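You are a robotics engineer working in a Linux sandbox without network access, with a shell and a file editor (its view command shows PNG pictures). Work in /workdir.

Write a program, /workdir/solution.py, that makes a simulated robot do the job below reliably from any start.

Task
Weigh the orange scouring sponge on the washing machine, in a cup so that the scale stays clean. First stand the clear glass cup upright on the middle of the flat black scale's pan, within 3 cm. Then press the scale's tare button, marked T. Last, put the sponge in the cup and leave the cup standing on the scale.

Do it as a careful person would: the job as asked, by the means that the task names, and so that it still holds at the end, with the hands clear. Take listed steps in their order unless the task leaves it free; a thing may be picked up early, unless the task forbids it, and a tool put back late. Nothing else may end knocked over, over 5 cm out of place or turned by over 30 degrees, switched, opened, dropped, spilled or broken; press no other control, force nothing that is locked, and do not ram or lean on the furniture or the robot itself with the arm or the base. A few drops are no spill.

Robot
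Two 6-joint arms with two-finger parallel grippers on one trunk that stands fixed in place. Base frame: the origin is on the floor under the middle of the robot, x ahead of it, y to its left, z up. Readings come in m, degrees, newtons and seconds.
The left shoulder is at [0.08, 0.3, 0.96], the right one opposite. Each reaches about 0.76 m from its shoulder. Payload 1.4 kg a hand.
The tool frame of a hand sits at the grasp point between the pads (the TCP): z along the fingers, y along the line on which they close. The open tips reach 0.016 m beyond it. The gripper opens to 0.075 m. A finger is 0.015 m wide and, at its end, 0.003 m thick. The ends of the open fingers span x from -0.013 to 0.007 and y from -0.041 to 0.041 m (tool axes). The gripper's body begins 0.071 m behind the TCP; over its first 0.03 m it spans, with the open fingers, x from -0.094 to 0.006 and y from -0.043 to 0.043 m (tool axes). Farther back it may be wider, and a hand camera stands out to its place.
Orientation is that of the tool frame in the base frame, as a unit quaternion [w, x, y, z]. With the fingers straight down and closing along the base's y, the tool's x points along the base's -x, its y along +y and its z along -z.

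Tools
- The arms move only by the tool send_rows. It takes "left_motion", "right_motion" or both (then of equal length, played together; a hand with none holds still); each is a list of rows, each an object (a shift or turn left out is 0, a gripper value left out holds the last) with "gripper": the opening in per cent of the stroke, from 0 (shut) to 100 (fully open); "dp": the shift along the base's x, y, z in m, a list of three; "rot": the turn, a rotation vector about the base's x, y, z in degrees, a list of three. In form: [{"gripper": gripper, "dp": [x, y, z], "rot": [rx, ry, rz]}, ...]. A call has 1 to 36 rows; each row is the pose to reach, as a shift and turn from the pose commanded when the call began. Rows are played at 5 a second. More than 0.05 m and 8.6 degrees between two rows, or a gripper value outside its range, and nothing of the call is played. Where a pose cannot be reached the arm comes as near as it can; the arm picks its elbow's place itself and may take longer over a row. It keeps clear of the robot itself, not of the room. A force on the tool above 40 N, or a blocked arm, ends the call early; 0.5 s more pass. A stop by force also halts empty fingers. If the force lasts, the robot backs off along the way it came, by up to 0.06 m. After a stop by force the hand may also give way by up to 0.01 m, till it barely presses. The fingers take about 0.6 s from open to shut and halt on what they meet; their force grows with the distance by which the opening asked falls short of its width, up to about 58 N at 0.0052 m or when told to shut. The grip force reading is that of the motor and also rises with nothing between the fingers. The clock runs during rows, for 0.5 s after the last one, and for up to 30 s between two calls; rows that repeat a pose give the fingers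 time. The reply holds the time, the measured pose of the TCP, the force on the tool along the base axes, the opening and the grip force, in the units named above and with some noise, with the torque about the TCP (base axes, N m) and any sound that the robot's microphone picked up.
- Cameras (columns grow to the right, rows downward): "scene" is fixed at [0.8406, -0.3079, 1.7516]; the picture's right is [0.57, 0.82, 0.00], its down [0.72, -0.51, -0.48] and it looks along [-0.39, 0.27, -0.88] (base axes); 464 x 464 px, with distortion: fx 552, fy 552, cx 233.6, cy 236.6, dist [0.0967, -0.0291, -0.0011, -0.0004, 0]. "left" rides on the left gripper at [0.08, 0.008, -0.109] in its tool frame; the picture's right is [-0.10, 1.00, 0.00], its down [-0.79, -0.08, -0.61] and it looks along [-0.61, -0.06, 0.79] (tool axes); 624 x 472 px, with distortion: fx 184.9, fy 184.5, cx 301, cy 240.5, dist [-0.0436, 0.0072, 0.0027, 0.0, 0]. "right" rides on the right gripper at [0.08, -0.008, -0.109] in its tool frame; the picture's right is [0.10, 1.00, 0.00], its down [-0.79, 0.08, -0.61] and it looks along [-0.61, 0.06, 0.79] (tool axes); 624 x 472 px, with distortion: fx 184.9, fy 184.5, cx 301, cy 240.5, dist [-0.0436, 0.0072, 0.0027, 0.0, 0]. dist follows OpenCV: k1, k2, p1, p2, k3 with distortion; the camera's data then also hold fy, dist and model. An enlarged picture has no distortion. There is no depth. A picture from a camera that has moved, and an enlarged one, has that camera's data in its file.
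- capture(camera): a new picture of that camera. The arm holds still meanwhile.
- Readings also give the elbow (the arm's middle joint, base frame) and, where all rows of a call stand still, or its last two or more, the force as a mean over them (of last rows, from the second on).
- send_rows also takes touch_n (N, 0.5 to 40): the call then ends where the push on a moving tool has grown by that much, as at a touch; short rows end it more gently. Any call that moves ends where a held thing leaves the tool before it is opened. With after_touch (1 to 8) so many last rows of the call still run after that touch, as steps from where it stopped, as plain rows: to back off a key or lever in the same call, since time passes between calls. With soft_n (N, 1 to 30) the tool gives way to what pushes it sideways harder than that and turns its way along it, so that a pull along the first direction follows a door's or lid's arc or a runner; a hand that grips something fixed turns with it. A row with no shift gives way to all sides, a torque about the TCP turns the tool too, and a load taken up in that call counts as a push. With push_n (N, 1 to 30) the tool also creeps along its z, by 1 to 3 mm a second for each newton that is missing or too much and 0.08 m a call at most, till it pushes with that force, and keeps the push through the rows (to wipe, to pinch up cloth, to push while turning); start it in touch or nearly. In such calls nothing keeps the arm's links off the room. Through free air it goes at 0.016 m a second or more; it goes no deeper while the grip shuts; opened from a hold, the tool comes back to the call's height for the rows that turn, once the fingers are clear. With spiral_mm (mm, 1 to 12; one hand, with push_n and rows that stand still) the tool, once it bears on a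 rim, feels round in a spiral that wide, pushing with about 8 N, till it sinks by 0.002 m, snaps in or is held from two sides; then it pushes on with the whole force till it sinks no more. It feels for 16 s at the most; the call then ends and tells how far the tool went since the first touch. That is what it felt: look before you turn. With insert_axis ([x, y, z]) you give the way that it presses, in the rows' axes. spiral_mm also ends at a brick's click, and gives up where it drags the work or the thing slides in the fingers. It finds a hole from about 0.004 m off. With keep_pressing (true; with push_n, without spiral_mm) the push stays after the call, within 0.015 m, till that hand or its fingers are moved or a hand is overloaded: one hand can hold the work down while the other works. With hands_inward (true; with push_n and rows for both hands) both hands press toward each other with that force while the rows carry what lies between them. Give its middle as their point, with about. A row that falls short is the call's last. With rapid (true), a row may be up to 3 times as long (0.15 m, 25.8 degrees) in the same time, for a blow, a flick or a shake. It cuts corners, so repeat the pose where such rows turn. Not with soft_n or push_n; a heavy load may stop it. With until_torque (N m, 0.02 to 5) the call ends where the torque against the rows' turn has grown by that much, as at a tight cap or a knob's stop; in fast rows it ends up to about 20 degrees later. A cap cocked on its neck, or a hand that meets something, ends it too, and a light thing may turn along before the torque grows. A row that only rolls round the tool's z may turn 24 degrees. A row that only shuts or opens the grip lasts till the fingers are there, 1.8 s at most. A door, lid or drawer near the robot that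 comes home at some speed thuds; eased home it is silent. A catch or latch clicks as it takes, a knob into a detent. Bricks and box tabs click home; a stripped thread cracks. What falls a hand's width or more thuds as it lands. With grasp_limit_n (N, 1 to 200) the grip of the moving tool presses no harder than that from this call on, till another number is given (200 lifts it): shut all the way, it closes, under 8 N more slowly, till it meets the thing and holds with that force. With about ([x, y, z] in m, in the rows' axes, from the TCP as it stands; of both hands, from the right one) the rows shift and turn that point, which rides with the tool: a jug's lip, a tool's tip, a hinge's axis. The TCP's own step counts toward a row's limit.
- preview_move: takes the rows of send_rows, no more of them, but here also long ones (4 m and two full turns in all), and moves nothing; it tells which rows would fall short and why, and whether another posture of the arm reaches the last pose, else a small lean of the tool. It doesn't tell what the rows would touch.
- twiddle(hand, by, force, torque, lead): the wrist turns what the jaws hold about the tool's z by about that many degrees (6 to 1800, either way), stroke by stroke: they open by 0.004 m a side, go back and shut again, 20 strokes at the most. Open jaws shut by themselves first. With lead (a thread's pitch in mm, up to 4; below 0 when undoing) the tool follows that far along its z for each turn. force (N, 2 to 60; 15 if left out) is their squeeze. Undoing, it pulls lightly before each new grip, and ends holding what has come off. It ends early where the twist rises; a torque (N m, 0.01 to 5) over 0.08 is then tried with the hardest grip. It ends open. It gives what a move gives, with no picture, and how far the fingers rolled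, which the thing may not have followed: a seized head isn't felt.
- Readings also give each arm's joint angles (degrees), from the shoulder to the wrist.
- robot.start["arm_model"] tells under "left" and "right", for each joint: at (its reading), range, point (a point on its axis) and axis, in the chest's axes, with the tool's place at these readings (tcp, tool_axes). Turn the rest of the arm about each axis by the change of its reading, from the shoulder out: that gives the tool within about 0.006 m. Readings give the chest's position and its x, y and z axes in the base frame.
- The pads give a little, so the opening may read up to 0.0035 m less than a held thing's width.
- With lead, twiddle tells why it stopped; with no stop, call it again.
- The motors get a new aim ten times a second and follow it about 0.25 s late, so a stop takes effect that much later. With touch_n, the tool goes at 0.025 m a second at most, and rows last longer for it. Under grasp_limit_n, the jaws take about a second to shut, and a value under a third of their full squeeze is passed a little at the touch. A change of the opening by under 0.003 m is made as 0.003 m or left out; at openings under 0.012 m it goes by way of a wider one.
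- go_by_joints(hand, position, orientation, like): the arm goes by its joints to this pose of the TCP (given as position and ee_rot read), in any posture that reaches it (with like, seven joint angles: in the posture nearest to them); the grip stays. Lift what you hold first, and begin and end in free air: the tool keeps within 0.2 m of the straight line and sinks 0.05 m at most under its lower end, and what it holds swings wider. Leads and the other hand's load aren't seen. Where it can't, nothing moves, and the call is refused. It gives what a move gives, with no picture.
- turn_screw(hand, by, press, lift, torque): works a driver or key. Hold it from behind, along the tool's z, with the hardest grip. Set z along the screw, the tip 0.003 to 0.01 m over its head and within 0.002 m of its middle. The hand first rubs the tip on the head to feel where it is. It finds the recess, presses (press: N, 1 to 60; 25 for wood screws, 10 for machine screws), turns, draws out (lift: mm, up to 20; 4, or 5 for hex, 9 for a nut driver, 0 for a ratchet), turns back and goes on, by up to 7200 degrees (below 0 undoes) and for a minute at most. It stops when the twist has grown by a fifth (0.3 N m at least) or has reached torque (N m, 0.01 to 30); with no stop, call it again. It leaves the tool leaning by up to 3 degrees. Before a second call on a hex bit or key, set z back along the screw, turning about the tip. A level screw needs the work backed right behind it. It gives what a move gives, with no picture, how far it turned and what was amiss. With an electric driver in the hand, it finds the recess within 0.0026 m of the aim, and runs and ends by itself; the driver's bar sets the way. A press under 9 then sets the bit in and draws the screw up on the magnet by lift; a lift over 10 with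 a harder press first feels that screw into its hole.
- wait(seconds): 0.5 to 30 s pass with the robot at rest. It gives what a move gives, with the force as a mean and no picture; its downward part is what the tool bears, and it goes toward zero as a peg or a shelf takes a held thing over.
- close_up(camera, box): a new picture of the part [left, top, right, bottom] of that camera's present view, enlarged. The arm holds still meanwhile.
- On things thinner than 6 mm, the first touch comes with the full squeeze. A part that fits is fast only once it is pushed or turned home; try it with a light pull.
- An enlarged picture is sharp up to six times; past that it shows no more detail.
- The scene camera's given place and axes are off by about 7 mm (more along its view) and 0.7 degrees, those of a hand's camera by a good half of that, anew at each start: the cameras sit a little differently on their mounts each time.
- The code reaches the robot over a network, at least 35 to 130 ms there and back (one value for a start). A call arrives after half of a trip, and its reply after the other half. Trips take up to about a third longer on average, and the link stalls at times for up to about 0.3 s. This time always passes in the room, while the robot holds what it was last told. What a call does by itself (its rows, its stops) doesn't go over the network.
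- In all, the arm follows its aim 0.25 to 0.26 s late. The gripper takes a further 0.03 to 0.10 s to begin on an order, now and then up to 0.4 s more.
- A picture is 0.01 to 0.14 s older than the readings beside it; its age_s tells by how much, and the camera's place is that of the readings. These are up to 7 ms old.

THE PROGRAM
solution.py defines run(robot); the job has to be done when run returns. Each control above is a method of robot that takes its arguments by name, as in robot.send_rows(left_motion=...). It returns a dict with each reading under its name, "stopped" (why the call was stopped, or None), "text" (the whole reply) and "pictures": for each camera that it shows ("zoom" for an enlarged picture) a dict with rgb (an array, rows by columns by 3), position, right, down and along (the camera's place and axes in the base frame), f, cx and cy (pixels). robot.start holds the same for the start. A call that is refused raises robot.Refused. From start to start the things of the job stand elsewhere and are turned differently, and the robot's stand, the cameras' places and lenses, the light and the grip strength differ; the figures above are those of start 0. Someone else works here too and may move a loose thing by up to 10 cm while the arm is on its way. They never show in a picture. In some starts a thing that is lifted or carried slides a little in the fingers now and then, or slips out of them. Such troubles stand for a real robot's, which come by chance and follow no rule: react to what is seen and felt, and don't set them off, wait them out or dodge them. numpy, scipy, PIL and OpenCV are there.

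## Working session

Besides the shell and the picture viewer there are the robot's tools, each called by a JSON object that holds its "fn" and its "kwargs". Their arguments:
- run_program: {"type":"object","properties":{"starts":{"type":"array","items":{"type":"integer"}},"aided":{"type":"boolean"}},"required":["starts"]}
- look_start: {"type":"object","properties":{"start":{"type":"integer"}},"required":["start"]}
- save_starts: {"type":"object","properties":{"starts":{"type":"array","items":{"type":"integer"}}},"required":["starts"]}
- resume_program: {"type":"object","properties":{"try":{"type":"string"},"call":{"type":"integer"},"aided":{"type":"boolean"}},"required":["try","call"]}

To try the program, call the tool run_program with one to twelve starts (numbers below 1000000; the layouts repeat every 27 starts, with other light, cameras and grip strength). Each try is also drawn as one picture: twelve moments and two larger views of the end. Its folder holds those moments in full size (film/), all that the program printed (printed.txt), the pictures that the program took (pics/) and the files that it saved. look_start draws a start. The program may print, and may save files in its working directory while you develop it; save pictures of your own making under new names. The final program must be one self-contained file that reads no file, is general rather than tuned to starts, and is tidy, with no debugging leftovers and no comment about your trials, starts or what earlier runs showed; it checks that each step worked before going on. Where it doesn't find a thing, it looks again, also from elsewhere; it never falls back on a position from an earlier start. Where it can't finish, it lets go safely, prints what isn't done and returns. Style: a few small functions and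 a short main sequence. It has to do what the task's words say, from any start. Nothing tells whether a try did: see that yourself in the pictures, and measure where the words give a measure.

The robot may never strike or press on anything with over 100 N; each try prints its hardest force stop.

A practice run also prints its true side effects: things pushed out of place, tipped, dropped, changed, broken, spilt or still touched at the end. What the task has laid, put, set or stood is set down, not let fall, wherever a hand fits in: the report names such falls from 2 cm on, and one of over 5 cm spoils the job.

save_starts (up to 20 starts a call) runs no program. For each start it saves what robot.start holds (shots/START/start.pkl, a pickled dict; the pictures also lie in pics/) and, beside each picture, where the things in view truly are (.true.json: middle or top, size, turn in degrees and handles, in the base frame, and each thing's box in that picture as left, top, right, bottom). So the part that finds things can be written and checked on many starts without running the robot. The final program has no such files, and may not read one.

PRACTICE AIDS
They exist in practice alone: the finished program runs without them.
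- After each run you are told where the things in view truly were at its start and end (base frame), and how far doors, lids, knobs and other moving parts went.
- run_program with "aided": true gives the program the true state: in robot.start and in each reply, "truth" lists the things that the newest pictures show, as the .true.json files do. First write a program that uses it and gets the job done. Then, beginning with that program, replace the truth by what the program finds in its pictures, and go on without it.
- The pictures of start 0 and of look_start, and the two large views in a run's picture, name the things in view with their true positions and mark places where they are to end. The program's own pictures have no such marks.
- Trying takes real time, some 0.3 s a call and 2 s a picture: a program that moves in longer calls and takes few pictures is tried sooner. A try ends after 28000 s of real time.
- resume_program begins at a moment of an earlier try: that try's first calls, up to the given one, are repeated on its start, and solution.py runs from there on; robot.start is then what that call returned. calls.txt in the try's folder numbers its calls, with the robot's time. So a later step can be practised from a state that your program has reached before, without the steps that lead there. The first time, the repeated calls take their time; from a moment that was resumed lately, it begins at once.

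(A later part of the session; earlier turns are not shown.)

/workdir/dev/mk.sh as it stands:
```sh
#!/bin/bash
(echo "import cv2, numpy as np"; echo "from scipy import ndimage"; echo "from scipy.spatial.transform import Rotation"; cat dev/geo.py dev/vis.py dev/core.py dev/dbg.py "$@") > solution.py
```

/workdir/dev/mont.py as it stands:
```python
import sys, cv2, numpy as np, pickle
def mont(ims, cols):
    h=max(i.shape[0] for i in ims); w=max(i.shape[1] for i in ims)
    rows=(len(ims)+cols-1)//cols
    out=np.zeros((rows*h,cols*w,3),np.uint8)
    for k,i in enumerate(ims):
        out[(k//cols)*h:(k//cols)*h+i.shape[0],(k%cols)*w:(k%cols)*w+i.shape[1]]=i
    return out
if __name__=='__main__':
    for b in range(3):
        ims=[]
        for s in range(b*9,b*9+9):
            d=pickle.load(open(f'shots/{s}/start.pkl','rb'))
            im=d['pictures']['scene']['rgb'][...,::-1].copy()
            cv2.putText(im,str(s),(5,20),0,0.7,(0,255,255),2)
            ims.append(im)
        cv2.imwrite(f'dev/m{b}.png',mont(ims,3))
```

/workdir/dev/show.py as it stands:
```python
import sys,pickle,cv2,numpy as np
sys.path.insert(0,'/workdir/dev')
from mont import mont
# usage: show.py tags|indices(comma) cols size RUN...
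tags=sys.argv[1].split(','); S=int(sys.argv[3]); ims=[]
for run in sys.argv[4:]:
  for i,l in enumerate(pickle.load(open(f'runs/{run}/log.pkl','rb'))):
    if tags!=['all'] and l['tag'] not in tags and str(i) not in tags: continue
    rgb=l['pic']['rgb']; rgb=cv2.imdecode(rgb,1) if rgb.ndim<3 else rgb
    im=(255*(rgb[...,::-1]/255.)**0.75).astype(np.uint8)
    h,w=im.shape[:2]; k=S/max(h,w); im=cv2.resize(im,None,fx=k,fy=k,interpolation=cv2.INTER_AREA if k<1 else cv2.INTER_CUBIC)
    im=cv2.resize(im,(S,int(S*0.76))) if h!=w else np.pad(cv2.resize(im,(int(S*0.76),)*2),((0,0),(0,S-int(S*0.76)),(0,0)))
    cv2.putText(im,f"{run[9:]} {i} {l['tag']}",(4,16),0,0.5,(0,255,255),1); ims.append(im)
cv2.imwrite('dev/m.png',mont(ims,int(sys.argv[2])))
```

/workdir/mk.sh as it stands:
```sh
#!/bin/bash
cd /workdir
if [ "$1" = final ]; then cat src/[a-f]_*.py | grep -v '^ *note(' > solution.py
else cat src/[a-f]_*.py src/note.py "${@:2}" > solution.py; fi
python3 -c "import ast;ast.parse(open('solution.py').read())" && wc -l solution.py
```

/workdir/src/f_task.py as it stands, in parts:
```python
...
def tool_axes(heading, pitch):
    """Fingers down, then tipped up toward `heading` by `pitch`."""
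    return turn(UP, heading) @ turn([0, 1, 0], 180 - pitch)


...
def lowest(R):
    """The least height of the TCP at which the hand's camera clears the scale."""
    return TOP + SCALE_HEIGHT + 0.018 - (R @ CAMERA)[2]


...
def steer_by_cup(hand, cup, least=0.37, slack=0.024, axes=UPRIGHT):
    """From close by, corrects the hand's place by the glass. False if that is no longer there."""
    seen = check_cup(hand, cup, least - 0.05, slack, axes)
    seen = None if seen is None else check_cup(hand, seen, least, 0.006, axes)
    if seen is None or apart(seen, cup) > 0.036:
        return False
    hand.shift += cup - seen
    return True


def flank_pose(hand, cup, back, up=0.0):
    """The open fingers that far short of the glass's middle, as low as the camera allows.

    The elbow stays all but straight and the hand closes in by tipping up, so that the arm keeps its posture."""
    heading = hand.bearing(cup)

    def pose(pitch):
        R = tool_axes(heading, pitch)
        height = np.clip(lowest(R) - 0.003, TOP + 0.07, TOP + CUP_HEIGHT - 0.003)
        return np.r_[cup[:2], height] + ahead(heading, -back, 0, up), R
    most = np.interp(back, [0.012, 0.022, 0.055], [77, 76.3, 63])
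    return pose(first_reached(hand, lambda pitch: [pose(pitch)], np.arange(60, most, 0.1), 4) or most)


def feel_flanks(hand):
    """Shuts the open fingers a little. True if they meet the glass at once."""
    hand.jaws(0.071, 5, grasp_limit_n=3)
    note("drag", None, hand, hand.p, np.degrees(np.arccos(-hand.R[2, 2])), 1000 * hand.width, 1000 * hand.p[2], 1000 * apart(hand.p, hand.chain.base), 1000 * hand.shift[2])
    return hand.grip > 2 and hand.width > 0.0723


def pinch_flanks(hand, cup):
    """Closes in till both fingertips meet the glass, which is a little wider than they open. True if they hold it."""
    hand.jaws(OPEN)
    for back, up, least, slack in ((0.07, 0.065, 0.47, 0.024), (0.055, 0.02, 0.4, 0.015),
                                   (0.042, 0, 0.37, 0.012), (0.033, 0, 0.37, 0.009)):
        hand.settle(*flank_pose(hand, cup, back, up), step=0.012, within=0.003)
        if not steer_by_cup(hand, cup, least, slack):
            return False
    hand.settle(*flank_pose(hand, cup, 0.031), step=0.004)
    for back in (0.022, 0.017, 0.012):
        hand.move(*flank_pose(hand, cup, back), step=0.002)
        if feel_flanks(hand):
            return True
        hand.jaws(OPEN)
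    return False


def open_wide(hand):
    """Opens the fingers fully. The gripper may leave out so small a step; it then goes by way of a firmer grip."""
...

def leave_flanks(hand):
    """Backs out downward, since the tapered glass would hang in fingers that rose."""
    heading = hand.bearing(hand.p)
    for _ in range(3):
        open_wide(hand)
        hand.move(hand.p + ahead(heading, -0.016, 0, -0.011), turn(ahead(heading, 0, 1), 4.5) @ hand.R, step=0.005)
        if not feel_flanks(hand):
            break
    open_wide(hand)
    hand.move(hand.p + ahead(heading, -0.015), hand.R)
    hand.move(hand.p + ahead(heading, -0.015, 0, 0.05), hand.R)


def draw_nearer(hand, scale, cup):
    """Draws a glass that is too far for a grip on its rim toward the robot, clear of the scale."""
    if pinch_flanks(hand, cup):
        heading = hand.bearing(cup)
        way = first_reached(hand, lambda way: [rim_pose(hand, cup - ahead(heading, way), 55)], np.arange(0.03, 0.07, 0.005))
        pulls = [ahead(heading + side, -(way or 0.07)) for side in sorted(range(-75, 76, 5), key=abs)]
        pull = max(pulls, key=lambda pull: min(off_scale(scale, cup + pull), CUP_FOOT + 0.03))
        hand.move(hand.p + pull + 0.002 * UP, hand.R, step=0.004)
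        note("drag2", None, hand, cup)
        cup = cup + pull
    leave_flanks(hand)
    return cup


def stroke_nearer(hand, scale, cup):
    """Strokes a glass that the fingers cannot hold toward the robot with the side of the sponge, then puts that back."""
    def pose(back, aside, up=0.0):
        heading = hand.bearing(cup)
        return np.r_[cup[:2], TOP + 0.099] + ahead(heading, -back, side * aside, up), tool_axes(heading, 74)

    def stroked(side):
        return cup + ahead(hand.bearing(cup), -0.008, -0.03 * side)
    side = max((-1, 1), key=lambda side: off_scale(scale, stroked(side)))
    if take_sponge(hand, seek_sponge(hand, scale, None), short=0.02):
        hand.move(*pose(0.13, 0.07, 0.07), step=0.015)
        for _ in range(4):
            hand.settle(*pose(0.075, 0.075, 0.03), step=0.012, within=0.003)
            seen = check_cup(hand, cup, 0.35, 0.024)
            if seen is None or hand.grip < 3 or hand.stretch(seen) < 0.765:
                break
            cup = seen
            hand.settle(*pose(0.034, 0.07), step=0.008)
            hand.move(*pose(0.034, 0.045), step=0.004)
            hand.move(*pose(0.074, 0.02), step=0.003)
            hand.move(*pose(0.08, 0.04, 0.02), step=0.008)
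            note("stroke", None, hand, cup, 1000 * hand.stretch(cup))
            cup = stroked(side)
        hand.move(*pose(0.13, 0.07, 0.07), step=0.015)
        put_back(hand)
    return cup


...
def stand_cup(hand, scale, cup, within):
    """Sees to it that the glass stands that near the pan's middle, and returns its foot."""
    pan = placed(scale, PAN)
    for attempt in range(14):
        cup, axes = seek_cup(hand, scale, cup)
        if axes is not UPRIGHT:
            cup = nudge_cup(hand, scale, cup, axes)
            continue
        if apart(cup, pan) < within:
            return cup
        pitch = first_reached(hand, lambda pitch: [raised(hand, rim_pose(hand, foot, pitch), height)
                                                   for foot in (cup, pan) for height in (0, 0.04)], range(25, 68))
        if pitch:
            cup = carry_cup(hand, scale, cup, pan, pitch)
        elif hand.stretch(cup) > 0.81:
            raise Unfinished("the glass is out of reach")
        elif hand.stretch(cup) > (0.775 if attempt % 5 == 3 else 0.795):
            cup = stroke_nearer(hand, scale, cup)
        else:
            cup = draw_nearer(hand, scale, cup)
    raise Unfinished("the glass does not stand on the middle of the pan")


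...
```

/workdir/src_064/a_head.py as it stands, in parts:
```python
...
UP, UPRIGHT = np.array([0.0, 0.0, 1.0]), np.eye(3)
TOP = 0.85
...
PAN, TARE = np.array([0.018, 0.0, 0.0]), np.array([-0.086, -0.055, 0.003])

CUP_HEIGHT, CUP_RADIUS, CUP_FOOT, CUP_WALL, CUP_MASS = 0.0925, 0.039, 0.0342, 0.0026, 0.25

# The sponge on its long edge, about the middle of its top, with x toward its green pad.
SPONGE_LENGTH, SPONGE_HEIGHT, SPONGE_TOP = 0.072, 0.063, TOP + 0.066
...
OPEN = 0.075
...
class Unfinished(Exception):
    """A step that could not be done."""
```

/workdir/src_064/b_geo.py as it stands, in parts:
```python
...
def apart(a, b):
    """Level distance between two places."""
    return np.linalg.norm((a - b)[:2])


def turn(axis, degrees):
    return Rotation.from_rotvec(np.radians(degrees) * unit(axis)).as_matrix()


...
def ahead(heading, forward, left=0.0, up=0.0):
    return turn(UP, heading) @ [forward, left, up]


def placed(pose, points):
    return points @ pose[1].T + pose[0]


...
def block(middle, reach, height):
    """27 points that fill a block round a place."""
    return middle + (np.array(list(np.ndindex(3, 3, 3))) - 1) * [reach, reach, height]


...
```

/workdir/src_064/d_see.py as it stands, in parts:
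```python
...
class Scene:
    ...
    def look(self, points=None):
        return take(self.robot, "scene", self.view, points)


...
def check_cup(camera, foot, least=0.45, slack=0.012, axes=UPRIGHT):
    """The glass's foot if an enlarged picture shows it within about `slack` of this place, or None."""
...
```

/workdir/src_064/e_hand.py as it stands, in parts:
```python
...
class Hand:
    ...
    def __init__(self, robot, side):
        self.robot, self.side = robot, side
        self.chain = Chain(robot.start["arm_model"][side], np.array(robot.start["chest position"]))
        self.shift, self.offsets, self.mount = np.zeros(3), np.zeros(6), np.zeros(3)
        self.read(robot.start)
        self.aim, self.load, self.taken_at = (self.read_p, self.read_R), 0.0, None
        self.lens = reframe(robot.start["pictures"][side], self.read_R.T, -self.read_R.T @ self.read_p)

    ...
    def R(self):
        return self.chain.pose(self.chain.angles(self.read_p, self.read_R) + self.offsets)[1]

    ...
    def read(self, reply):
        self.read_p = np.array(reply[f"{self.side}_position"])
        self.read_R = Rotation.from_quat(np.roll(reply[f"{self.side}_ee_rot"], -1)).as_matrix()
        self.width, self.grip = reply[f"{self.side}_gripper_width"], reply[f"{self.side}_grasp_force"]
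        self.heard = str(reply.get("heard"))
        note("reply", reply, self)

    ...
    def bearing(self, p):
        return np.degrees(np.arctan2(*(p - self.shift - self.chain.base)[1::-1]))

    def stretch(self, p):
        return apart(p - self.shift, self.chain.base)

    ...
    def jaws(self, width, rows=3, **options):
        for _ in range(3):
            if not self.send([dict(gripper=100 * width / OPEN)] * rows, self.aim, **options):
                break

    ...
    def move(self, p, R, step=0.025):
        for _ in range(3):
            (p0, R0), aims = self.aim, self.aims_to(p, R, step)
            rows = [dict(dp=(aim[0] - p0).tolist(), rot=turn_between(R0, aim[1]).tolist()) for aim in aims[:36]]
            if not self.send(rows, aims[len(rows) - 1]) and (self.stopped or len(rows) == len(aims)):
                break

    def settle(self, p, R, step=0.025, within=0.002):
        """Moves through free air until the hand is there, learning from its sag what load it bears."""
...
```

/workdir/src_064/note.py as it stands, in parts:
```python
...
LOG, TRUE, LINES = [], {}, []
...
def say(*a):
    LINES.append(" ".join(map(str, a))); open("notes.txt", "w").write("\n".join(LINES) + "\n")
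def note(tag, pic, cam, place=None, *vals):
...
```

```bash
cd /workdir && python3 - <<'E'
import re
p='src/f_task.py'; s=open(p).read()
def rep(a,b):
    global s
    assert s.count(a)==1,(s.count(a),a); s=s.replace(a,b)
rep('''    """From close by, corrects the hand's place by the glass. False if that is no longer there."""
    seen = check_cup(hand, cup, least - 0.05, slack, axes)
    seen = None if seen is None else check_cup(hand, seen, least, 0.006, axes)
    if seen is None or apart(seen, cup) > 0.036:
        return False
''','''    """From close by, corrects the hand's place by the glass. False if that is no longer there.

    Where it was missed before and has been found again, fainter lines will do."""
    if any(apart(cup, place) < 0.015 for place in hand.missed_at):
        least = FAINT
    seen = check_cup(hand, cup, least - 0.05, slack, axes)
    seen = None if seen is None else check_cup(hand, seen, least, 0.006, axes)
    if seen is None or apart(seen, cup) > 0.036:
        hand.missed_at = [cup]
        return False
''')
rep('''        R = tool_axes(heading, pitch)
        height = np.clip(lowest(R) - 0.003, TOP + 0.07, TOP + CUP_HEIGHT - 0.003)
        return np.r_[cup[:2], height] + ahead(heading, -back, 0, up), R
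''','''        height = TOP + np.interp(pitch, [60, 76.5], [0.07, CUP_HEIGHT - 0.003])
        return np.r_[cup[:2], height] + ahead(heading, -back, 0, up), tool_axes(heading, pitch)
''')
rep('''    """The open fingers that far short of the glass's middle, as low as the camera allows.
''','''    """The open fingers that far short of the glass's middle, as low as the camera allows over the scale.
''')
rep('''    hand.settle(*flank_pose(hand, cup, 0.031), step=0.004)
    for back in (0.022, 0.017, 0.012):
        hand.move(*flank_pose(hand, cup, back), step=0.002)
        if feel_flanks(hand):
            return True
        hand.jaws(OPEN)
    return False
''','''    note("reach", None, hand, None, 1000 * hand.stretch(cup))
    if hand.stretch(cup) > 0.783:
        return False
    hand.settle(*flank_pose(hand, cup, 0.031), step=0.004)
    first = np.interp(hand.stretch(cup), [0.735, 0.77], [0.015, 0.021])
    for back in first - np.array([0, 0.009, 0.018]):
        hand.move(*flank_pose(hand, cup, max(back, hand.stretch(cup) - 0.762)), step=0.002)
        if feel_flanks(hand):
            return True
        hand.jaws(OPEN)
    return False
''')
rep('''def leave_flanks(hand):
    """Backs out downward, since the tapered glass would hang in fingers that rose."""
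    heading = hand.bearing(hand.p)
    for _ in range(3):
        open_wide(hand)
        hand.move(hand.p + ahead(heading, -0.016, 0, -0.011), turn(ahead(heading, 0, 1), 4.5) @ hand.R, step=0.005)
''','''def steeper(hand, degrees):
    """The hand's axes with the fingers tipped down, which lifts its camera off the scale."""
    return turn(ahead(hand.bearing(hand.p), 0, 1), degrees) @ hand.R


def leave_flanks(hand):
    """Backs out downward, since the tapered glass would hang in fingers that rose."""
    heading = hand.bearing(hand.p)
    for _ in range(3):
        open_wide(hand)
        hand.move(hand.p + ahead(heading, -0.016, 0, -0.011), steeper(hand, 7), step=0.005)
''')
rep('''        hand.move(hand.p + pull + 0.002 * UP, hand.R, step=0.004)
''','''        hand.move(hand.p + pull, steeper(hand, 5), step=0.004)
''')
rep('''        return np.r_[cup[:2], TOP + 0.099] + ahead(heading, -back, side * aside, up), tool_axes(heading, 74)
''','''        return cup + ahead(heading, -back, side * aside, 0.095 + up), tool_axes(heading, 74)
''')
rep('check_cup(hand, cup, 0.35, 0.024)','check_cup(hand, cup, FAINT, 0.024)')
rep('''    pan = placed(scale, PAN)
    for attempt in range(14):
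''','''    pan, pinch_reach = placed(scale, PAN), 0.79
    for _ in range(14):
''')
rep('''        elif hand.stretch(cup) > (0.775 if attempt % 5 == 3 else 0.795):
            cup = stroke_nearer(hand, scale, cup)
        else:
            cup = draw_nearer(hand, scale, cup)
''','''        elif hand.stretch(cup) > pinch_reach:
            cup, pinch_reach = stroke_nearer(hand, scale, cup), 0.79
        else:
            note("far", None, hand, None, 1000 * hand.stretch(cup))
            cup, pinch_reach = draw_nearer(hand, scale, cup), max(0.77, pinch_reach - 0.008)
''')
open(p,'w').write(s)
p='src/e_hand.py'; s=open(p).read()
rep("self.aim, self.load, self.taken_at = (self.read_p, self.read_R), 0.0, None","self.aim, self.load, self.taken_at, self.missed_at = (self.read_p, self.read_R), 0.0, None, []")
open(p,'w').write(s)
p='src/a_head.py'; s=open(p).read()
rep('''0.0342, 0.0026, 0.25
''','''0.0342, 0.0026, 0.25
FAINT = 0.32  # the least agreement of the glass's lines with a picture, where it is known to stand
''')
open(p,'w').write(s)
E
cat > dev/e25.py <<'E'


class Enough(Unfinished): pass
def carry_cup(hand, scale, cup, pan, pitch):
    raise Unfinished(f"near enough, pitch {pitch}")
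E
bash mk.sh dbg dev/e25.py
```

```text
1137 solution.py
```

{"fn": "run_program", "kwargs": {"starts": [314,72,81,52,80,32,118], "aided": true}}

```text
start 314: the program ran to its end; ended at 161 s after 120 calls; force stops 0; side effects: none; picture: runs/069_start314/film.png
truly, at the start (base frame, m): tumbler middle [0.759, 0.02, 0.896], turned -12.0 degrees; kitchen scale pan top [0.6, -0.147, 0.868], turned -135.0 degrees; kitchen scale tare button middle [0.487, -0.112, 0.869], slid to -0.0 (shut 0.0, open 0.002); scouring sponge middle [0.5, -0.255, 0.884]; tumbler top [0.759, 0.02, 0.862], turned -12.0 degrees; hand soap bottle middle [0.461, -0.359, 0.922], turned -135.0 degrees; soap basket middle [0.5, -0.257, 0.88], turned -123.0 degrees; hand soap pump middle [0.448, -0.372, 1.025], slid to -0.0 (shut 0.0, open 0.013); washing powder box middle [0.527, -0.416, 0.956], turned -135.0 degrees; kitchen scale middle [0.587, -0.134, 0.859], turned -135.0 degrees; washing machine programme dial middle [0.463, -0.031, 0.768], turned to 0.0 degrees (shut 0.0, open 300.0); rag box middle [0.693, -0.46, 0.951], turned -135.0 degrees; detergent drawer middle [0.644, 0.068, 0.767], slid to -0.0 (shut 0.0, open 0.13)
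truly, at the end (base frame, m): tumbler middle [0.673, 0.002, 0.896], turned -12.0 degrees; kitchen scale pan top [0.6, -0.147, 0.868], turned -135.0 degrees; kitchen scale tare button middle [0.487, -0.112, 0.869], slid to -0.0 (shut 0.0, open 0.002); scouring sponge middle [0.5, -0.255, 0.884]; tumbler top [0.673, 0.002, 0.862], turned -12.0 degrees; hand soap pump middle [0.448, -0.372, 1.025], slid to -0.0 (shut 0.0, open 0.013); hand soap bottle middle [0.461, -0.359, 0.922], turned -135.0 degrees; washing machine start button middle [0.288, -0.211, 0.776], slid to -0.0 (shut 0.0, open 0.004); soap basket middle [0.5, -0.257, 0.88], turned -123.0 degrees; washing powder box middle [0.527, -0.416, 0.956], turned -135.0 degrees; kitchen scale middle [0.587, -0.134, 0.859], turned -135.0 degrees; washing machine programme dial middle [0.463, -0.031, 0.768], turned to 0.0 degrees (shut 0.0, open 300.0)
truly, parts that move: kitchen scale tare button slides from 0 (shut) to 2 (open) mm: -0 at the start, -0 to -0 on the way, -0 at the end; hand soap pump slides from 0 (shut) to 13 (open) mm: -0 at the start, -0 to -0 on the way, -0 at the end; washing machine programme dial turns from 0 (shut) to 300 (open) degrees: 0 at the start, 0 to 0 on the way, 0 at the end; detergent drawer slides from 0 (shut) to 130 (open) mm: -0 at the start, -0 to -0 on the way, -0 at the end; washing machine start button slides from 0 (shut) to 4 (open) mm: -0 at the start, -0 to -0 on the way, -0 at the end
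Not done: stand the glass on the scale, press tare, put the sponge in the glass (near enough, pitch 59).

start 72: the program ran to its end; ended at 75 s after 52 calls; force stops 0; side effects: none; picture: runs/069_start72/film.png
truly, at the start (base frame, m): tumbler middle [0.793, -0.047, 0.896], turned -177.0 degrees; kitchen scale pan top [0.6, -0.147, 0.868], turned -135.0 degrees; kitchen scale tare button middle [0.487, -0.112, 0.869], slid to -0.0 (shut 0.0, open 0.002); scouring sponge middle [0.5, -0.255, 0.884]; tumbler top [0.793, -0.047, 0.862], turned -177.0 degrees; washing machine start button middle [0.288, -0.211, 0.776], slid to -0.0 (shut 0.0, open 0.004); hand soap bottle middle [0.461, -0.359, 0.922], turned -135.0 degrees; soap basket middle [0.5, -0.257, 0.88], turned -123.0 degrees; hand soap pump middle [0.448, -0.372, 1.025], slid to -0.0 (shut 0.0, open 0.013); washing powder box middle [0.527, -0.416, 0.956], turned -135.0 degrees; kitchen scale middle [0.587, -0.134, 0.859], turned -135.0 degrees; washing machine programme dial middle [0.463, -0.031, 0.768], turned to 0.0 degrees (shut 0.0, open 300.0); rag box middle [0.693, -0.46, 0.951], turned -135.0 degrees; detergent drawer middle [0.644, 0.068, 0.767], slid to -0.0 (shut 0.0, open 0.13)
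truly, at the end (base frame, m): tumbler middle [0.715, -0.064, 0.896], turned -177.0 degrees; kitchen scale pan top [0.599, -0.147, 0.868], turned -135.0 degrees; kitchen scale tare button middle [0.487, -0.113, 0.869], slid to -0.0 (shut 0.0, open 0.002); scouring sponge middle [0.5, -0.255, 0.884]; tumbler top [0.715, -0.064, 0.862], turned -177.0 degrees; hand soap pump middle [0.448, -0.372, 1.025], slid to -0.0 (shut 0.0, open 0.013); hand soap bottle middle [0.461, -0.359, 0.922], turned -135.0 degrees; washing machine start button middle [0.288, -0.211, 0.776], slid to -0.0 (shut 0.0, open 0.004); soap basket middle [0.5, -0.257, 0.88], turned -123.0 degrees; washing powder box middle [0.527, -0.416, 0.956], turned -135.0 degrees; kitchen scale middle [0.587, -0.134, 0.859], turned -135.0 degrees; washing machine programme dial middle [0.463, -0.031, 0.768], turned to 0.0 degrees (shut 0.0, open 300.0)
truly, parts that move: kitchen scale tare button slides from 0 (shut) to 2 (open) mm: -0 at the start, -0 to -0 on the way, -0 at the end; washing machine start button slides from 0 (shut) to 4 (open) mm: -0 at the start, -0 to -0 on the way, -0 at the end; hand soap pump slides from 0 (shut) to 13 (open) mm: -0 at the start, -0 to -0 on the way, -0 at the end; washing machine programme dial turns from 0 (shut) to 300 (open) degrees: 0 at the start, 0 to 0 on the way, 0 at the end; detergent drawer slides from 0 (shut) to 130 (open) mm: -0 at the start, -0 to -0 on the way, -0 at the end
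Not done: stand the glass on the scale, press tare, put the sponge in the glass (near enough, pitch 66).

start 81: the program ran to its end; ended at 312 s after 189 calls; force stops 0; side effects: none; picture: runs/069_start81/film.png
truly, at the start (base frame, m): tumbler middle [0.768, -0.049, 0.896], turned -52.0 degrees; kitchen scale pan top [0.6, -0.147, 0.868], turned -135.0 degrees; kitchen scale tare button middle [0.487, -0.112, 0.869], slid to -0.0 (shut 0.0, open 0.002); scouring sponge middle [0.5, -0.255, 0.884]; tumbler top [0.768, -0.049, 0.862], turned -52.0 degrees; washing machine start button middle [0.288, -0.211, 0.776], slid to -0.0 (shut 0.0, open 0.004); hand soap bottle middle [0.461, -0.359, 0.922], turned -135.0 degrees; soap basket middle [0.5, -0.257, 0.88], turned -123.0 degrees; hand soap pump middle [0.448, -0.372, 1.025], slid to -0.0 (shut 0.0, open 0.013); washing powder box middle [0.527, -0.416, 0.956], turned -135.0 degrees; kitchen scale middle [0.587, -0.134, 0.859], turned -135.0 degrees; washing machine programme dial middle [0.463, -0.031, 0.768], turned to 0.0 degrees (shut 0.0, open 300.0); rag box middle [0.693, -0.46, 0.951], turned -135.0 degrees; detergent drawer middle [0.644, 0.068, 0.767], slid to -0.0 (shut 0.0, open 0.13)
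truly, at the end (base frame, m): tumbler middle [0.669, 0.012, 0.896], turned -135.0 degrees; kitchen scale pan top [0.6, -0.147, 0.868], turned -135.0 degrees; kitchen scale tare button middle [0.487, -0.112, 0.869], slid to -0.0 (shut 0.0, open 0.002); scouring sponge middle [0.504, -0.256, 0.884]; tumbler top [0.669, 0.012, 0.862], turned -135.0 degrees; hand soap pump middle [0.448, -0.372, 1.025], slid to -0.0 (shut 0.0, open 0.013); hand soap bottle middle [0.461, -0.359, 0.922], turned -135.0 degrees; washing machine start button middle [0.288, -0.211, 0.776], slid to -0.0 (shut 0.0, open 0.004); soap basket middle [0.5, -0.257, 0.88], turned -123.0 degrees; washing powder box middle [0.527, -0.416, 0.956], turned -135.0 degrees; kitchen scale middle [0.587, -0.134, 0.859], turned -135.0 degrees; washing machine programme dial middle [0.463, -0.031, 0.768], turned to 0.0 degrees (shut 0.0, open 300.0); rag box middle [0.693, -0.46, 0.951], turned -135.0 degrees
truly, parts that move: kitchen scale tare button slides from 0 (shut) to 2 (open) mm: -0 at the start, -0 to -0 on the way, -0 at the end; washing machine start button slides from 0 (shut) to 4 (open) mm: -0 at the start, -0 to -0 on the way, -0 at the end; hand soap pump slides from 0 (shut) to 13 (open) mm: -0 at the start, -0 to -0 on the way, -0 at the end; washing machine programme dial turns from 0 (shut) to 300 (open) degrees: 0 at the start, 0 to 0 on the way, 0 at the end; detergent drawer slides from 0 (shut) to 130 (open) mm: -0 at the start, -0 to -0 on the way, -0 at the end
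Not done: stand the glass on the scale, press tare, put the sponge in the glass (near enough, pitch 61).

start 52: the program ran to its end; ended at 57 s after 44 calls; force stops 0; side effects: none; picture: runs/069_start52/film.png
truly, at the start (base frame, m): tumbler middle [0.708, 0.021, 0.896], turned -53.0 degrees; kitchen scale pan top [0.6, -0.147, 0.868], turned -135.0 degrees; kitchen scale tare button middle [0.487, -0.112, 0.869], slid to -0.0 (shut 0.0, open 0.002); scouring sponge middle [0.5, -0.255, 0.884]; tumbler top [0.708, 0.021, 0.862], turned -53.0 degrees; washing machine start button middle [0.288, -0.211, 0.776], slid to -0.0 (shut 0.0, open 0.004); hand soap bottle middle [0.461, -0.359, 0.922], turned -135.0 degrees; soap basket middle [0.5, -0.257, 0.88], turned -123.0 degrees; hand soap pump middle [0.448, -0.372, 1.025], slid to -0.0 (shut 0.0, open 0.013); washing powder box middle [0.527, -0.416, 0.956], turned -135.0 degrees; kitchen scale middle [0.587, -0.134, 0.859], turned -135.0 degrees; washing machine programme dial middle [0.463, -0.031, 0.768], turned to 0.0 degrees (shut 0.0, open 300.0); rag box middle [0.693, -0.46, 0.951], turned -135.0 degrees; detergent drawer middle [0.644, 0.068, 0.767], slid to -0.0 (shut 0.0, open 0.13)
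truly, at the end (base frame, m): tumbler middle [0.679, 0.007, 0.896], turned -56.0 degrees; kitchen scale pan top [0.6, -0.147, 0.868], turned -135.0 degrees; kitchen scale tare button middle [0.487, -0.112, 0.869], slid to -0.0 (shut 0.0, open 0.002); scouring sponge middle [0.5, -0.255, 0.884]; tumbler top [0.679, 0.007, 0.862], turned -56.0 degrees; hand soap pump middle [0.448, -0.372, 1.025], slid to -0.0 (shut 0.0, open 0.013); hand soap bottle middle [0.461, -0.359, 0.922], turned -135.0 degrees; washing machine start button middle [0.288, -0.211, 0.776], slid to -0.0 (shut 0.0, open 0.004); soap basket middle [0.5, -0.257, 0.88], turned -123.0 degrees; washing powder box middle [0.527, -0.416, 0.956], turned -135.0 degrees; kitchen scale middle [0.587, -0.134, 0.859], turned -135.0 degrees; washing machine programme dial middle [0.463, -0.031, 0.768], turned to 0.0 degrees (shut 0.0, open 300.0)
truly, parts that move: kitchen scale tare button slides from 0 (shut) to 2 (open) mm: -0 at the start, -0 to -0 on the way, -0 at the end; washing machine start button slides from 0 (shut) to 4 (open) mm: -0 at the start, -0 to -0 on the way, -0 at the end; hand soap pump slides from 0 (shut) to 13 (open) mm: -0 at the start, -0 to -0 on the way, -0 at the end; washing machine programme dial turns from 0 (shut) to 300 (open) degrees: 0 at the start, 0 to 0 on the way, 0 at the end; detergent drawer slides from 0 (shut) to 130 (open) mm: -0 at the start, -0 to -0 on the way, -0 at the end
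Not done: stand the glass on the scale, press tare, put the sponge in the glass (near enough, pitch 58).

start 80: the program ran to its end; ended at 69 s after 50 calls; force stops 0; side effects: none; picture: runs/069_start80/film.png
truly, at the start (base frame, m): tumbler middle [0.78, -0.04, 0.896], turned 105.0 degrees; kitchen scale pan top [0.6, -0.147, 0.868], turned -135.0 degrees; kitchen scale tare button middle [0.487, -0.112, 0.869], slid to -0.0 (shut 0.0, open 0.002); scouring sponge middle [0.5, -0.255, 0.884]; tumbler top [0.78, -0.04, 0.862], turned 105.0 degrees; hand soap bottle middle [0.461, -0.359, 0.922], turned -135.0 degrees; soap basket middle [0.5, -0.257, 0.88], turned -123.0 degrees; hand soap pump middle [0.448, -0.372, 1.025], slid to -0.0 (shut 0.0, open 0.013); washing powder box middle [0.527, -0.416, 0.956], turned -135.0 degrees; kitchen scale middle [0.587, -0.134, 0.859], turned -135.0 degrees; washing machine programme dial middle [0.463, -0.031, 0.768], turned to 0.0 degrees (shut 0.0, open 300.0); rag box middle [0.693, -0.46, 0.951], turned -135.0 degrees; detergent drawer middle [0.644, 0.068, 0.767], slid to -0.0 (shut 0.0, open 0.13)
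truly, at the end (base frame, m): tumbler middle [0.716, -0.029, 0.896], turned 107.0 degrees; kitchen scale pan top [0.6, -0.147, 0.868], turned -135.0 degrees; kitchen scale tare button middle [0.487, -0.112, 0.869], slid to -0.0 (shut 0.0, open 0.002); scouring sponge middle [0.5, -0.255, 0.884]; tumbler top [0.716, -0.029, 0.862], turned 107.0 degrees; hand soap pump middle [0.448, -0.372, 1.025], slid to -0.0 (shut 0.0, open 0.013); hand soap bottle middle [0.461, -0.359, 0.922], turned -135.0 degrees; washing machine start button middle [0.288, -0.211, 0.776], slid to -0.0 (shut 0.0, open 0.004); soap basket middle [0.5, -0.257, 0.88], turned -123.0 degrees; washing powder box middle [0.527, -0.416, 0.956], turned -135.0 degrees; kitchen scale middle [0.587, -0.134, 0.859], turned -135.0 degrees; washing machine programme dial middle [0.463, -0.031, 0.768], turned to 0.0 degrees (shut 0.0, open 300.0)
truly, parts that move: kitchen scale tare button slides from 0 (shut) to 2 (open) mm: -0 at the start, -0 to -0 on the way, -0 at the end; hand soap pump slides from 0 (shut) to 13 (open) mm: -0 at the start, -0 to -0 on the way, -0 at the end; washing machine programme dial turns from 0 (shut) to 300 (open) degrees: 0 at the start, 0 to 0 on the way, 0 at the end; detergent drawer slides from 0 (shut) to 130 (open) mm: -0 at the start, -0 to -0 on the way, -0 at the end; washing machine start button slides from 0 (shut) to 4 (open) mm: -0 at the start, -0 to -0 on the way, -0 at the end
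Not done: stand the glass on the scale, press tare, put the sponge in the glass (near enough, pitch 63).

start 32: the program ran to its end; ended at 57 s after 44 calls; force stops 0; side effects: none; picture: runs/069_start32/film.png
truly, at the start (base frame, m): tumbler middle [0.686, 0.04, 0.896], turned 69.0 degrees; kitchen scale pan top [0.6, -0.147, 0.868], turned -135.0 degrees; kitchen scale tare button middle [0.487, -0.112, 0.869], slid to -0.0 (shut 0.0, open 0.002); scouring sponge middle [0.5, -0.255, 0.884]; tumbler top [0.686, 0.04, 0.862], turned 69.0 degrees; hand soap bottle middle [0.461, -0.359, 0.922], turned -135.0 degrees; soap basket middle [0.5, -0.257, 0.88], turned -123.0 degrees; hand soap pump middle [0.448, -0.372, 1.025], slid to -0.0 (shut 0.0, open 0.013); washing powder box middle [0.527, -0.416, 0.956], turned -135.0 degrees; kitchen scale middle [0.587, -0.134, 0.859], turned -135.0 degrees; washing machine programme dial middle [0.463, -0.031, 0.768], turned to 0.0 degrees (shut 0.0, open 300.0); rag box middle [0.693, -0.46, 0.951], turned -135.0 degrees; detergent drawer middle [0.644, 0.068, 0.767], slid to -0.0 (shut 0.0, open 0.13)
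truly, at the end (base frame, m): tumbler middle [0.658, 0.024, 0.896], turned 68.0 degrees; kitchen scale pan top [0.6, -0.147, 0.868], turned -135.0 degrees; kitchen scale tare button middle [0.487, -0.112, 0.869], slid to -0.0 (shut 0.0, open 0.002); scouring sponge middle [0.5, -0.255, 0.884]; tumbler top [0.658, 0.024, 0.862], turned 68.0 degrees; hand soap pump middle [0.448, -0.372, 1.025], slid to -0.0 (shut 0.0, open 0.013); hand soap bottle middle [0.461, -0.359, 0.922], turned -135.0 degrees; washing machine start button middle [0.288, -0.211, 0.776], slid to -0.0 (shut 0.0, open 0.004); soap basket middle [0.5, -0.257, 0.88], turned -123.0 degrees; washing powder box middle [0.527, -0.416, 0.956], turned -135.0 degrees; kitchen scale middle [0.587, -0.134, 0.859], turned -135.0 degrees; washing machine programme dial middle [0.463, -0.031, 0.768], turned to 0.0 degrees (shut 0.0, open 300.0)
truly, parts that move: kitchen scale tare button slides from 0 (shut) to 2 (open) mm: -0 at the start, -0 to -0 on the way, -0 at the end; hand soap pump slides from 0 (shut) to 13 (open) mm: -0 at the start, -0 to -0 on the way, -0 at the end; washing machine programme dial turns from 0 (shut) to 300 (open) degrees: 0 at the start, 0 to 0 on the way, 0 at the end; detergent drawer slides from 0 (shut) to 130 (open) mm: -0 at the start, -0 to -0 on the way, -0 at the end; washing machine start button slides from 0 (shut) to 4 (open) mm: -0 at the start, -0 to -0 on the way, -0 at the end
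Not done: stand the glass on the scale, press tare, put the sponge in the glass (near enough, pitch 58).

start 118: the program ran to its end; ended at 231 s after 152 calls; force stops 0; side effects: none; picture: runs/069_start118/film.png
truly, at the start (base frame, m): tumbler middle [0.584, 0.273, 0.896], turned 127.0 degrees; kitchen scale pan top [0.528, 0.12, 0.868], turned -90.0 degrees; kitchen scale tare button middle [0.424, 0.065, 0.869], slid to -0.0 (shut 0.0, open 0.002); scouring sponge middle [0.534, -0.027, 0.884]; tumbler top [0.584, 0.273, 0.862], turned 127.0 degrees; detergent drawer middle [0.407, 0.303, 0.767], slid to -0.0 (shut 0.0, open 0.13); washing machine start button middle [0.353, -0.145, 0.776], slid to -0.0 (shut 0.0, open 0.004); washing machine programme dial middle [0.349, 0.105, 0.768], turned to 0.0 degrees (shut 0.0, open 300.0); hand soap bottle middle [0.58, -0.128, 0.922], turned -90.0 degrees; kitchen scale middle [0.51, 0.12, 0.859], turned -90.0 degrees; hand soap pump middle [0.58, -0.146, 1.025], slid to -0.0 (shut 0.0, open 0.013); soap basket middle [0.535, -0.028, 0.88], turned -78.0 degrees; washing powder box middle [0.667, -0.122, 0.956], turned -90.0 degrees
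truly, at the end (base frame, m): tumbler middle [0.435, 0.274, 0.896], turned 90.0 degrees; kitchen scale pan top [0.528, 0.12, 0.868], turned -90.0 degrees; kitchen scale tare button middle [0.424, 0.065, 0.869], slid to -0.0 (shut 0.0, open 0.002); scouring sponge middle [0.529, -0.036, 0.884]; tumbler top [0.435, 0.274, 0.862], turned 90.0 degrees; detergent drawer middle [0.407, 0.303, 0.767], slid to -0.0 (shut 0.0, open 0.13); washing machine programme dial middle [0.349, 0.105, 0.768], turned to 0.0 degrees (shut 0.0, open 300.0); kitchen scale middle [0.51, 0.12, 0.859], turned -90.0 degrees; washing machine start button middle [0.353, -0.145, 0.776], slid to -0.0 (shut 0.0, open 0.004); hand soap pump middle [0.58, -0.146, 1.025], slid to -0.0 (shut 0.0, open 0.013); hand soap bottle middle [0.58, -0.128, 0.923], turned -90.0 degrees; soap basket middle [0.535, -0.029, 0.88], turned -78.0 degrees; washing powder box middle [0.667, -0.122, 0.956], turned -90.0 degrees
truly, parts that move: kitchen scale tare button slides from 0 (shut) to 2 (open) mm: -0 at the start, -0 to -0 on the way, -0 at the end; detergent drawer slides from 0 (shut) to 130 (open) mm: -0 at the start, -0 to -0 on the way, -0 at the end; washing machine start button slides from 0 (shut) to 4 (open) mm: -0 at the start, -0 to -0 on the way, -0 at the end; washing machine programme dial turns from 0 (shut) to 300 (open) degrees: 0 at the start, 0 to 0 on the way, 0 at the end; hand soap pump slides from 0 (shut) to 13 (open) mm: -0 at the start, -0 to -0 on the way, -0 at the end
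Not done: stand the glass on the scale, press tare, put the sponge in the glass (near enough, pitch 61).
```

```bash
cd /workdir && python3 dev/t41.py 069 | cut -c5-200; for s in 314 81 118; do echo == $s; grep -v "^locate\|^mount\|^scale\|^cups" runs/069_start$s/notes.txt | awk '{ if ($1=="cup") printf "c%s(%s) ", $3, $8; else if ($1=="far"||$1=="reach"||$1=="stroke") printf "\n%s %s ", $1,$3; else if ($1=="drag") printf "D[p%.0f w%s z%.0f] ",$3,$4,$5; else printf "%s ", $1 }'; echo; done; grep -h "^far\|^reach" runs/069_start{72,80}/notes.txt
```

```text
start118 10 r776 (p65 z923 R694 w72.0 g0.1) => +0
start118 10 r756 (p73 z933 R729 w73.9 g6.1) PULL => -47
start118 10 r708 (p60 z919 R681 w74.5 g7.2) PULL => -23
start314 17 r769 (p74 z934 R759 w74.9 g4.3) PULL => -32
start314 17 r737 (p65 z922 R731 w74.7 g5.8) PULL => -54
start32 5 r712 (p60 z922 R700 w74.8 g5.3) PULL => -32
start52 25 r723 (p60 z919 R705 w72.8 g5.9) PULL => -32
start72 18 r775 (p77 z947 R745 w74.9 g5.4) PULL => -79
start80 26 r766 (p72 z928 R732 w74.6 g5.8) PULL => -56
start81 0 r751 (p69 z922 R724 w71.2 g1.1) (p73 z928 R733 w72.4 g2.4) PULL => +21
start81 0 r772 (p77 z942 R730 w72.1 g0.0) (p78 z944 R731 w69.1 g0.0) (p78 z943 R732 w72.1 g0.0) (p71 z933 R717 w72.1 g0.0) => +15
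start81 0 r747 (p68 z927 R716 w74.1 g6.3) PULL => -63
== 314
c0.62(14,-13,6) c0.52(19,-4,3) 
far 775.29 c0.42(17,-5,7) D[p58 w72.0 z984] c0.51(18,-5,4) 
far 773.66 c0.44(16,-5,8) c0.47(18,-4,6) c0.45(16,-9,1) c0.44(16,-8,6) c0.45(15,-6,5) c0.45(14,-5,5) c0.46(17,-4,2) c0.46(17,-4,2) 
reach 768.34 D[p74 w74.9 z934] ! drag2 D[p61 w72.0 z915] c0.21(-21,-19,18) c0.49(18,-5,2) 
far 743.21 c0.42(16,-5,5) D[p53 w72.0 z969] c0.52(14,-6,4) 
far 737.36 c0.42(18,-6,6) c0.42(16,-4,5) c0.37(12,-9,7) c0.39(11,-8,6) c0.48(15,-8,5) c0.46(15,-8,5) c0.46(14,-7,4) c0.47(14,-7,4) 
reach 738.03 D[p65 w74.7 z922] drag2 D[p54 w72.0 z914] c0.52(14,-7,4) 
== 81
c0.59(1,11,2) c0.55(-16,18,-2) 
far 765.95 c0.59(-26,19,2) c0.6(-25,18,2) c0.46(-19,16,1) c0.51(-19,16,0) c0.58(-20,17,-3) c0.59(-20,17,-3) c0.59(-17,19,-1) c0.58(-17,18,-2) 
reach 752.08 D[p69 w71.2 z922] D[p73 w72.4 z928] ! drag2 D[p61 w72.1 z917] c0.17(-107,2,7) c0.65(-27,14,3) 
far 775.28 c0.57(-26,18,1) c0.59(-25,17,1) c0.54(-30,14,7) c0.56(-30,14,7) c0.53(-28,16,4) c0.53(-27,14,4) c0.54(-28,15,3) c0.54(-28,15,3) 
reach 775.04 D[p77 w72.1 z942] D[p78 w69.1 z944] D[p78 w72.1 z943] D[p71 w72.1 z933] c0.67(-27,13,3) sponge sponge sponge sponge sentry sdown sgrip slift c0.49(-33,21,9) 
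stroke 788.68 c0.54(-30,19,8) 
stroke 784.68 c0.53(-30,18,8) 
stroke 773.53 c0.53(-28,23,6) 
stroke 769.66 c0.68(-23,17,2) 
far 755.67 c0.58(-24,21,3) c0.6(-27,19,3) c0.44(-23,18,3) c0.49(-23,18,3) c0.59(-26,17,2) c0.59(-26,17,2) c0.61(-23,17,2) c0.62(-23,18,2) 
reach 750.1 D[p68 w74.1 z927] drag2 D[p57 w72.1 z919] c0.7(-23,19,0) 
== 118
c0.55(-6,-9,-1) c0.63(-6,-6,2) 
far 785.74 c0.51(-12,-4,9) c0.59(-11,-5,7) c0.49(-8,-5,4) c0.55(-8,-5,4) c0.45(1,3,7) c0.42(1,3,7) c0.42(-8,-5,3) c0.42(-8,-5,2) 
reach 795.24 D[p65 w72.0 z923] c0.63(-8,-8,4) sponge sponge sponge sentry sdown sgrip slift c0.45(-10,-16,9) 
stroke 776.16 c0.53(-7,-4,4) 
stroke 778.28 c0.44(-6,-6,5) c0.66(-6,-5,2) 
far 764.67 c0.56(-9,-5,5) c0.59(-10,-5,6) c0.48(-8,-4,2) c0.51(-6,-2,2) c0.55(-7,-8,3) c0.53(-8,-8,3) c0.56(-6,-5,3) c0.56(-6,-5,3) 
reach 762.63 D[p73 w73.9 z933] drag2 D[p63 w72.0 z925] c0.69(-8,-7,3) 
far 713.59 c0.55(-8,-3,2) c0.61(-8,-4,2) c0.48(-5,-5,4) c0.53(-9,-6,4) c0.57(-8,-7,4) c0.58(-7,-7,4) c0.57(-7,-8,3) c0.58(-8,-7,3) 
reach 716.41 D[p60 w74.5 z919] drag2 D[p48 w72.0 z908] c0.68(-5,-3,0) 
far H 786.9
reach H 776.28
far H 760.97
reach H 765.0
```

```bash
cd /workdir; grep -n "" runs/069_start81/notes.txt | sed -n 5,24p | cut -c1-150; awk '$1>=14 && $1<=20' runs/069_start81/trace.txt | sed 's/J \[.*\]//' | cut -c1-170; grep -h "^mount" runs/069_start*/notes.txt; python3 dev/show.py 10,12,14 3 620 069_start81
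```

```text
5:cups S 0.44 0.42 0.41
6:cup S 0.59 152.0 at 769,-38,852 err 1,11,2 tilt 0
7:locate H 0.95 83.0 -2.21 5.0 1.78 0.03 -0.22 -0.24
8:cup H 0.55 152.0 at 752,-31,848 err -16,18,-2 tilt 0
9:far H 765.95
10:cup H 0.59 152.0 at 742,-30,852 err -26,19,2 tilt 0
11:cup H 0.6 152.0 at 743,-31,852 err -25,18,2 tilt 0
12:cup H 0.46 152.0 at 749,-33,851 err -19,16,1 tilt 0
13:cup H 0.51 152.0 at 749,-33,850 err -19,16,0 tilt 0
14:cup H 0.58 152.0 at 748,-32,847 err -20,17,-3 tilt 0
15:cup H 0.59 152.0 at 748,-32,847 err -20,17,-3 tilt 0
16:cup H 0.59 152.0 at 751,-30,849 err -17,19,-1 tilt 0
17:cup H 0.58 152.0 at 751,-31,848 err -17,18,-2 tilt 0
18:reach H 752.08
19:drag H 69.22 71.2 922.0 723.69 -7.03 off 0,0,0 w 71 g 1.1 F [-0.  0. -0.] L 15
20:drag H 72.98 72.4 928.3 733.43 -7.03 off 0,0,0 w 72 g 2.4 F [ 1.  1. -0.] L 15
21:   ! 50.5 stopped in row 4 (right hand): the held thing left the tool; the comma None w 69
22:drag2 H off -77,2,82 w 69 g 0.0 F [2. 1. 1.] L 15
23:drag H 61.31 72.1 916.63 655.43 -7.03 off 0,0,0 w 72 g 0.0 F [ 0. -1. -1.] L 15
24:locate H 0.97 75.0 14.42 -0.4 -7.0 0.1 -0.01 0.01
15 t35.0 p 721,-43,923 p-aim 5,2,0 load -2 dq [-0.1  0.7 -0.1 -2.3  0.3  0.1] q [20. 72. 10. 33. -1. -2.]  w 75
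18 t37.3 p 722,-43,922 p-aim 1,0,-2 load -2 dq [-0.1 -0.3  1.4 -1.6  0.2 -0. ] q [20. 72. 12. 32. -1. -2.]  w 75
18 t38.7 p 723,-43,925 p-aim 1,-1,-1 load 15 dq [-0.1  0.   0.3 -0.5  0.3  0. ] q [20. 72. 11. 32. -1. -2.]  w 75
18 t41.3 p 735,-38,922 p-aim 12,4,-6 load 15 dq [-0.1  2.1  0.1 -5.9  0.3 -0.1] q [20. 74. 10. 26. -1. -2.]  w 75
18 t42.9 p 735,-39,922 p-aim -1,-1,-12 load 15 dq [-0.1  0.2  1.4 -0.8  0.2 -0. ] q [20. 74. 12. 26. -1. -2.]  w 71
19 t44.2 p 735,-38,922 p-aim -1,-1,-11 load 15 dq [-0.1  0.3  1.3 -0.7  0.2 -0. ] q [20. 74. 11. 26. -1. -2.]  w 75
19 t47.2 p 744,-36,929 p-aim 9,2,-5 load 15 dq [-0.2  1.9 -0.2 -4.5  0.3  0. ] q [20. 75. 10. 22. -1. -2.]  w 75
19 t48.9 p 744,-35,928 p-aim 0,-1,-9 load 15 dq [-0.1  0.6  0.4 -0.4  0.1  0. ] q [20. 75. 11. 21. -1. -2.]  w 72
20 t50.5 p 735,-36,926 p-aim -9,-2,-12 load 15 dq [ 0.1 -5.5 12.6 -6.1  0.1 -0. ] q [20. 69. 23. 16. -1. -2.]  w 69
mount H 1.0 -3.63 6.04 4.51
mount H 0.99 0.79 0.75 -1.9
mount H 0.99 -1.03 -1.01 -1.59
mount H 0.98 1.36 -0.68 2.6
mount H 0.99 5.19 1.53 -6.22
mount H 0.99 -2.24 -2.95 0.16
mount H 0.93 -2.34 -2.23 3.28
```

View /workdir/dev/m.png

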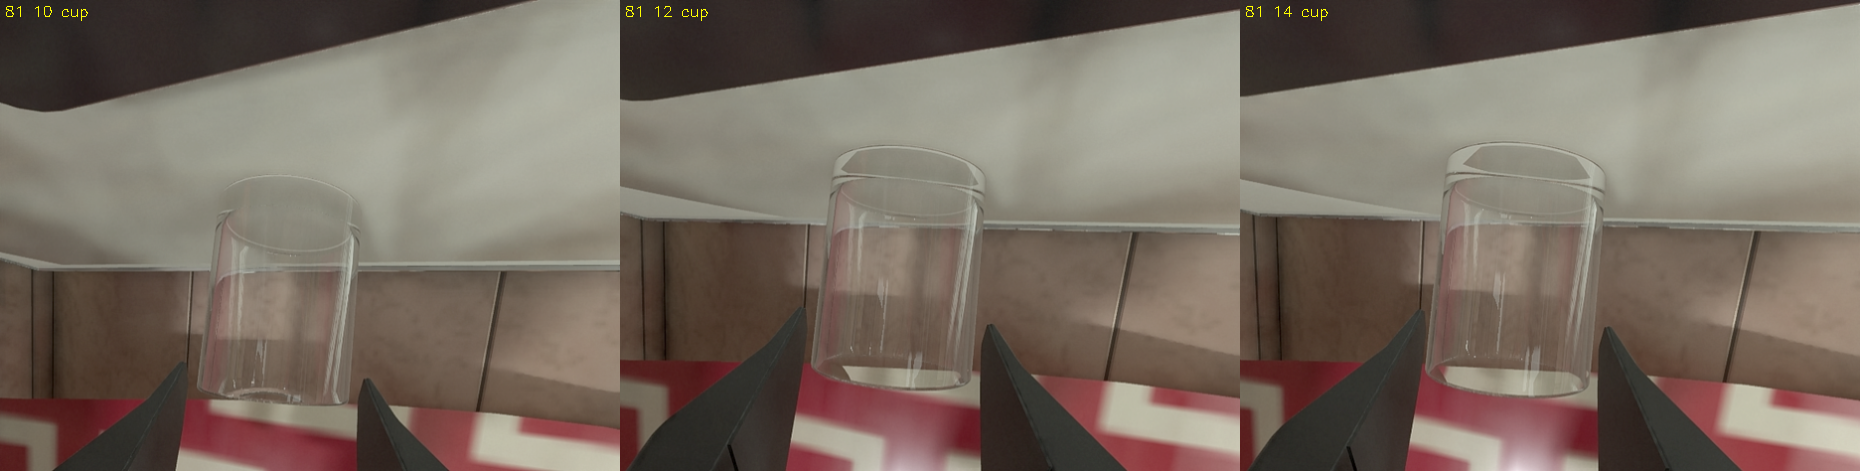

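```bash
cd /workdir && cat > dev/e26.py <<'E'


def tell(hand, cup, tag):
    pic = hand.look(block(cup + 0.06 * UP, 0.05, 0.05))
    t = TRUE["tumbler"]; c = np.array(t["centre"])
    if not hasattr(hand, "c0"): hand.c0 = c
    A = turn(UP, hand.bearing(cup))
    note("step", pic, hand)
    say("   ", tag, "hand-cup", np.round(1000 * A.T @ (hand.p - cup), 1), "pitch", round(np.degrees(np.arccos(-hand.R[2, 2])), 1), "cup moved", np.round(1000 * A.T @ (c - hand.c0), 1), "tilt", t["tilt"], "w", hand.width, "g", hand.grip)
def draw_nearer(hand, scale, cup):
    hand.jaws(OPEN)
    for back, up, least, slack in ((0.07, 0.065, 0.47, 0.024), (0.055, 0.02, 0.4, 0.015), (0.042, 0, 0.37, 0.012), (0.033, 0, 0.37, 0.009)):
        hand.settle(*flank_pose(hand, cup, back, up), step=0.012, within=0.003)
        if not steer_by_cup(hand, cup, least, slack):
            leave_flanks(hand); return cup
    tell(hand, cup, "steered")
    hand.settle(*flank_pose(hand, cup, 0.031), step=0.004)
    tell(hand, cup, "031")
    for back in (0.018, 0.009):
        hand.move(*flank_pose(hand, cup, back), step=0.002)
        tell(hand, cup, back)
        ok = feel_flanks(hand)
        tell(hand, cup, "felt")
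        hand.jaws(OPEN)
        tell(hand, cup, "opened")
    leave_flanks(hand)
    raise Unfinished("test over")
E
bash mk.sh dbg dev/e26.py
```

```text
1159 solution.py
```

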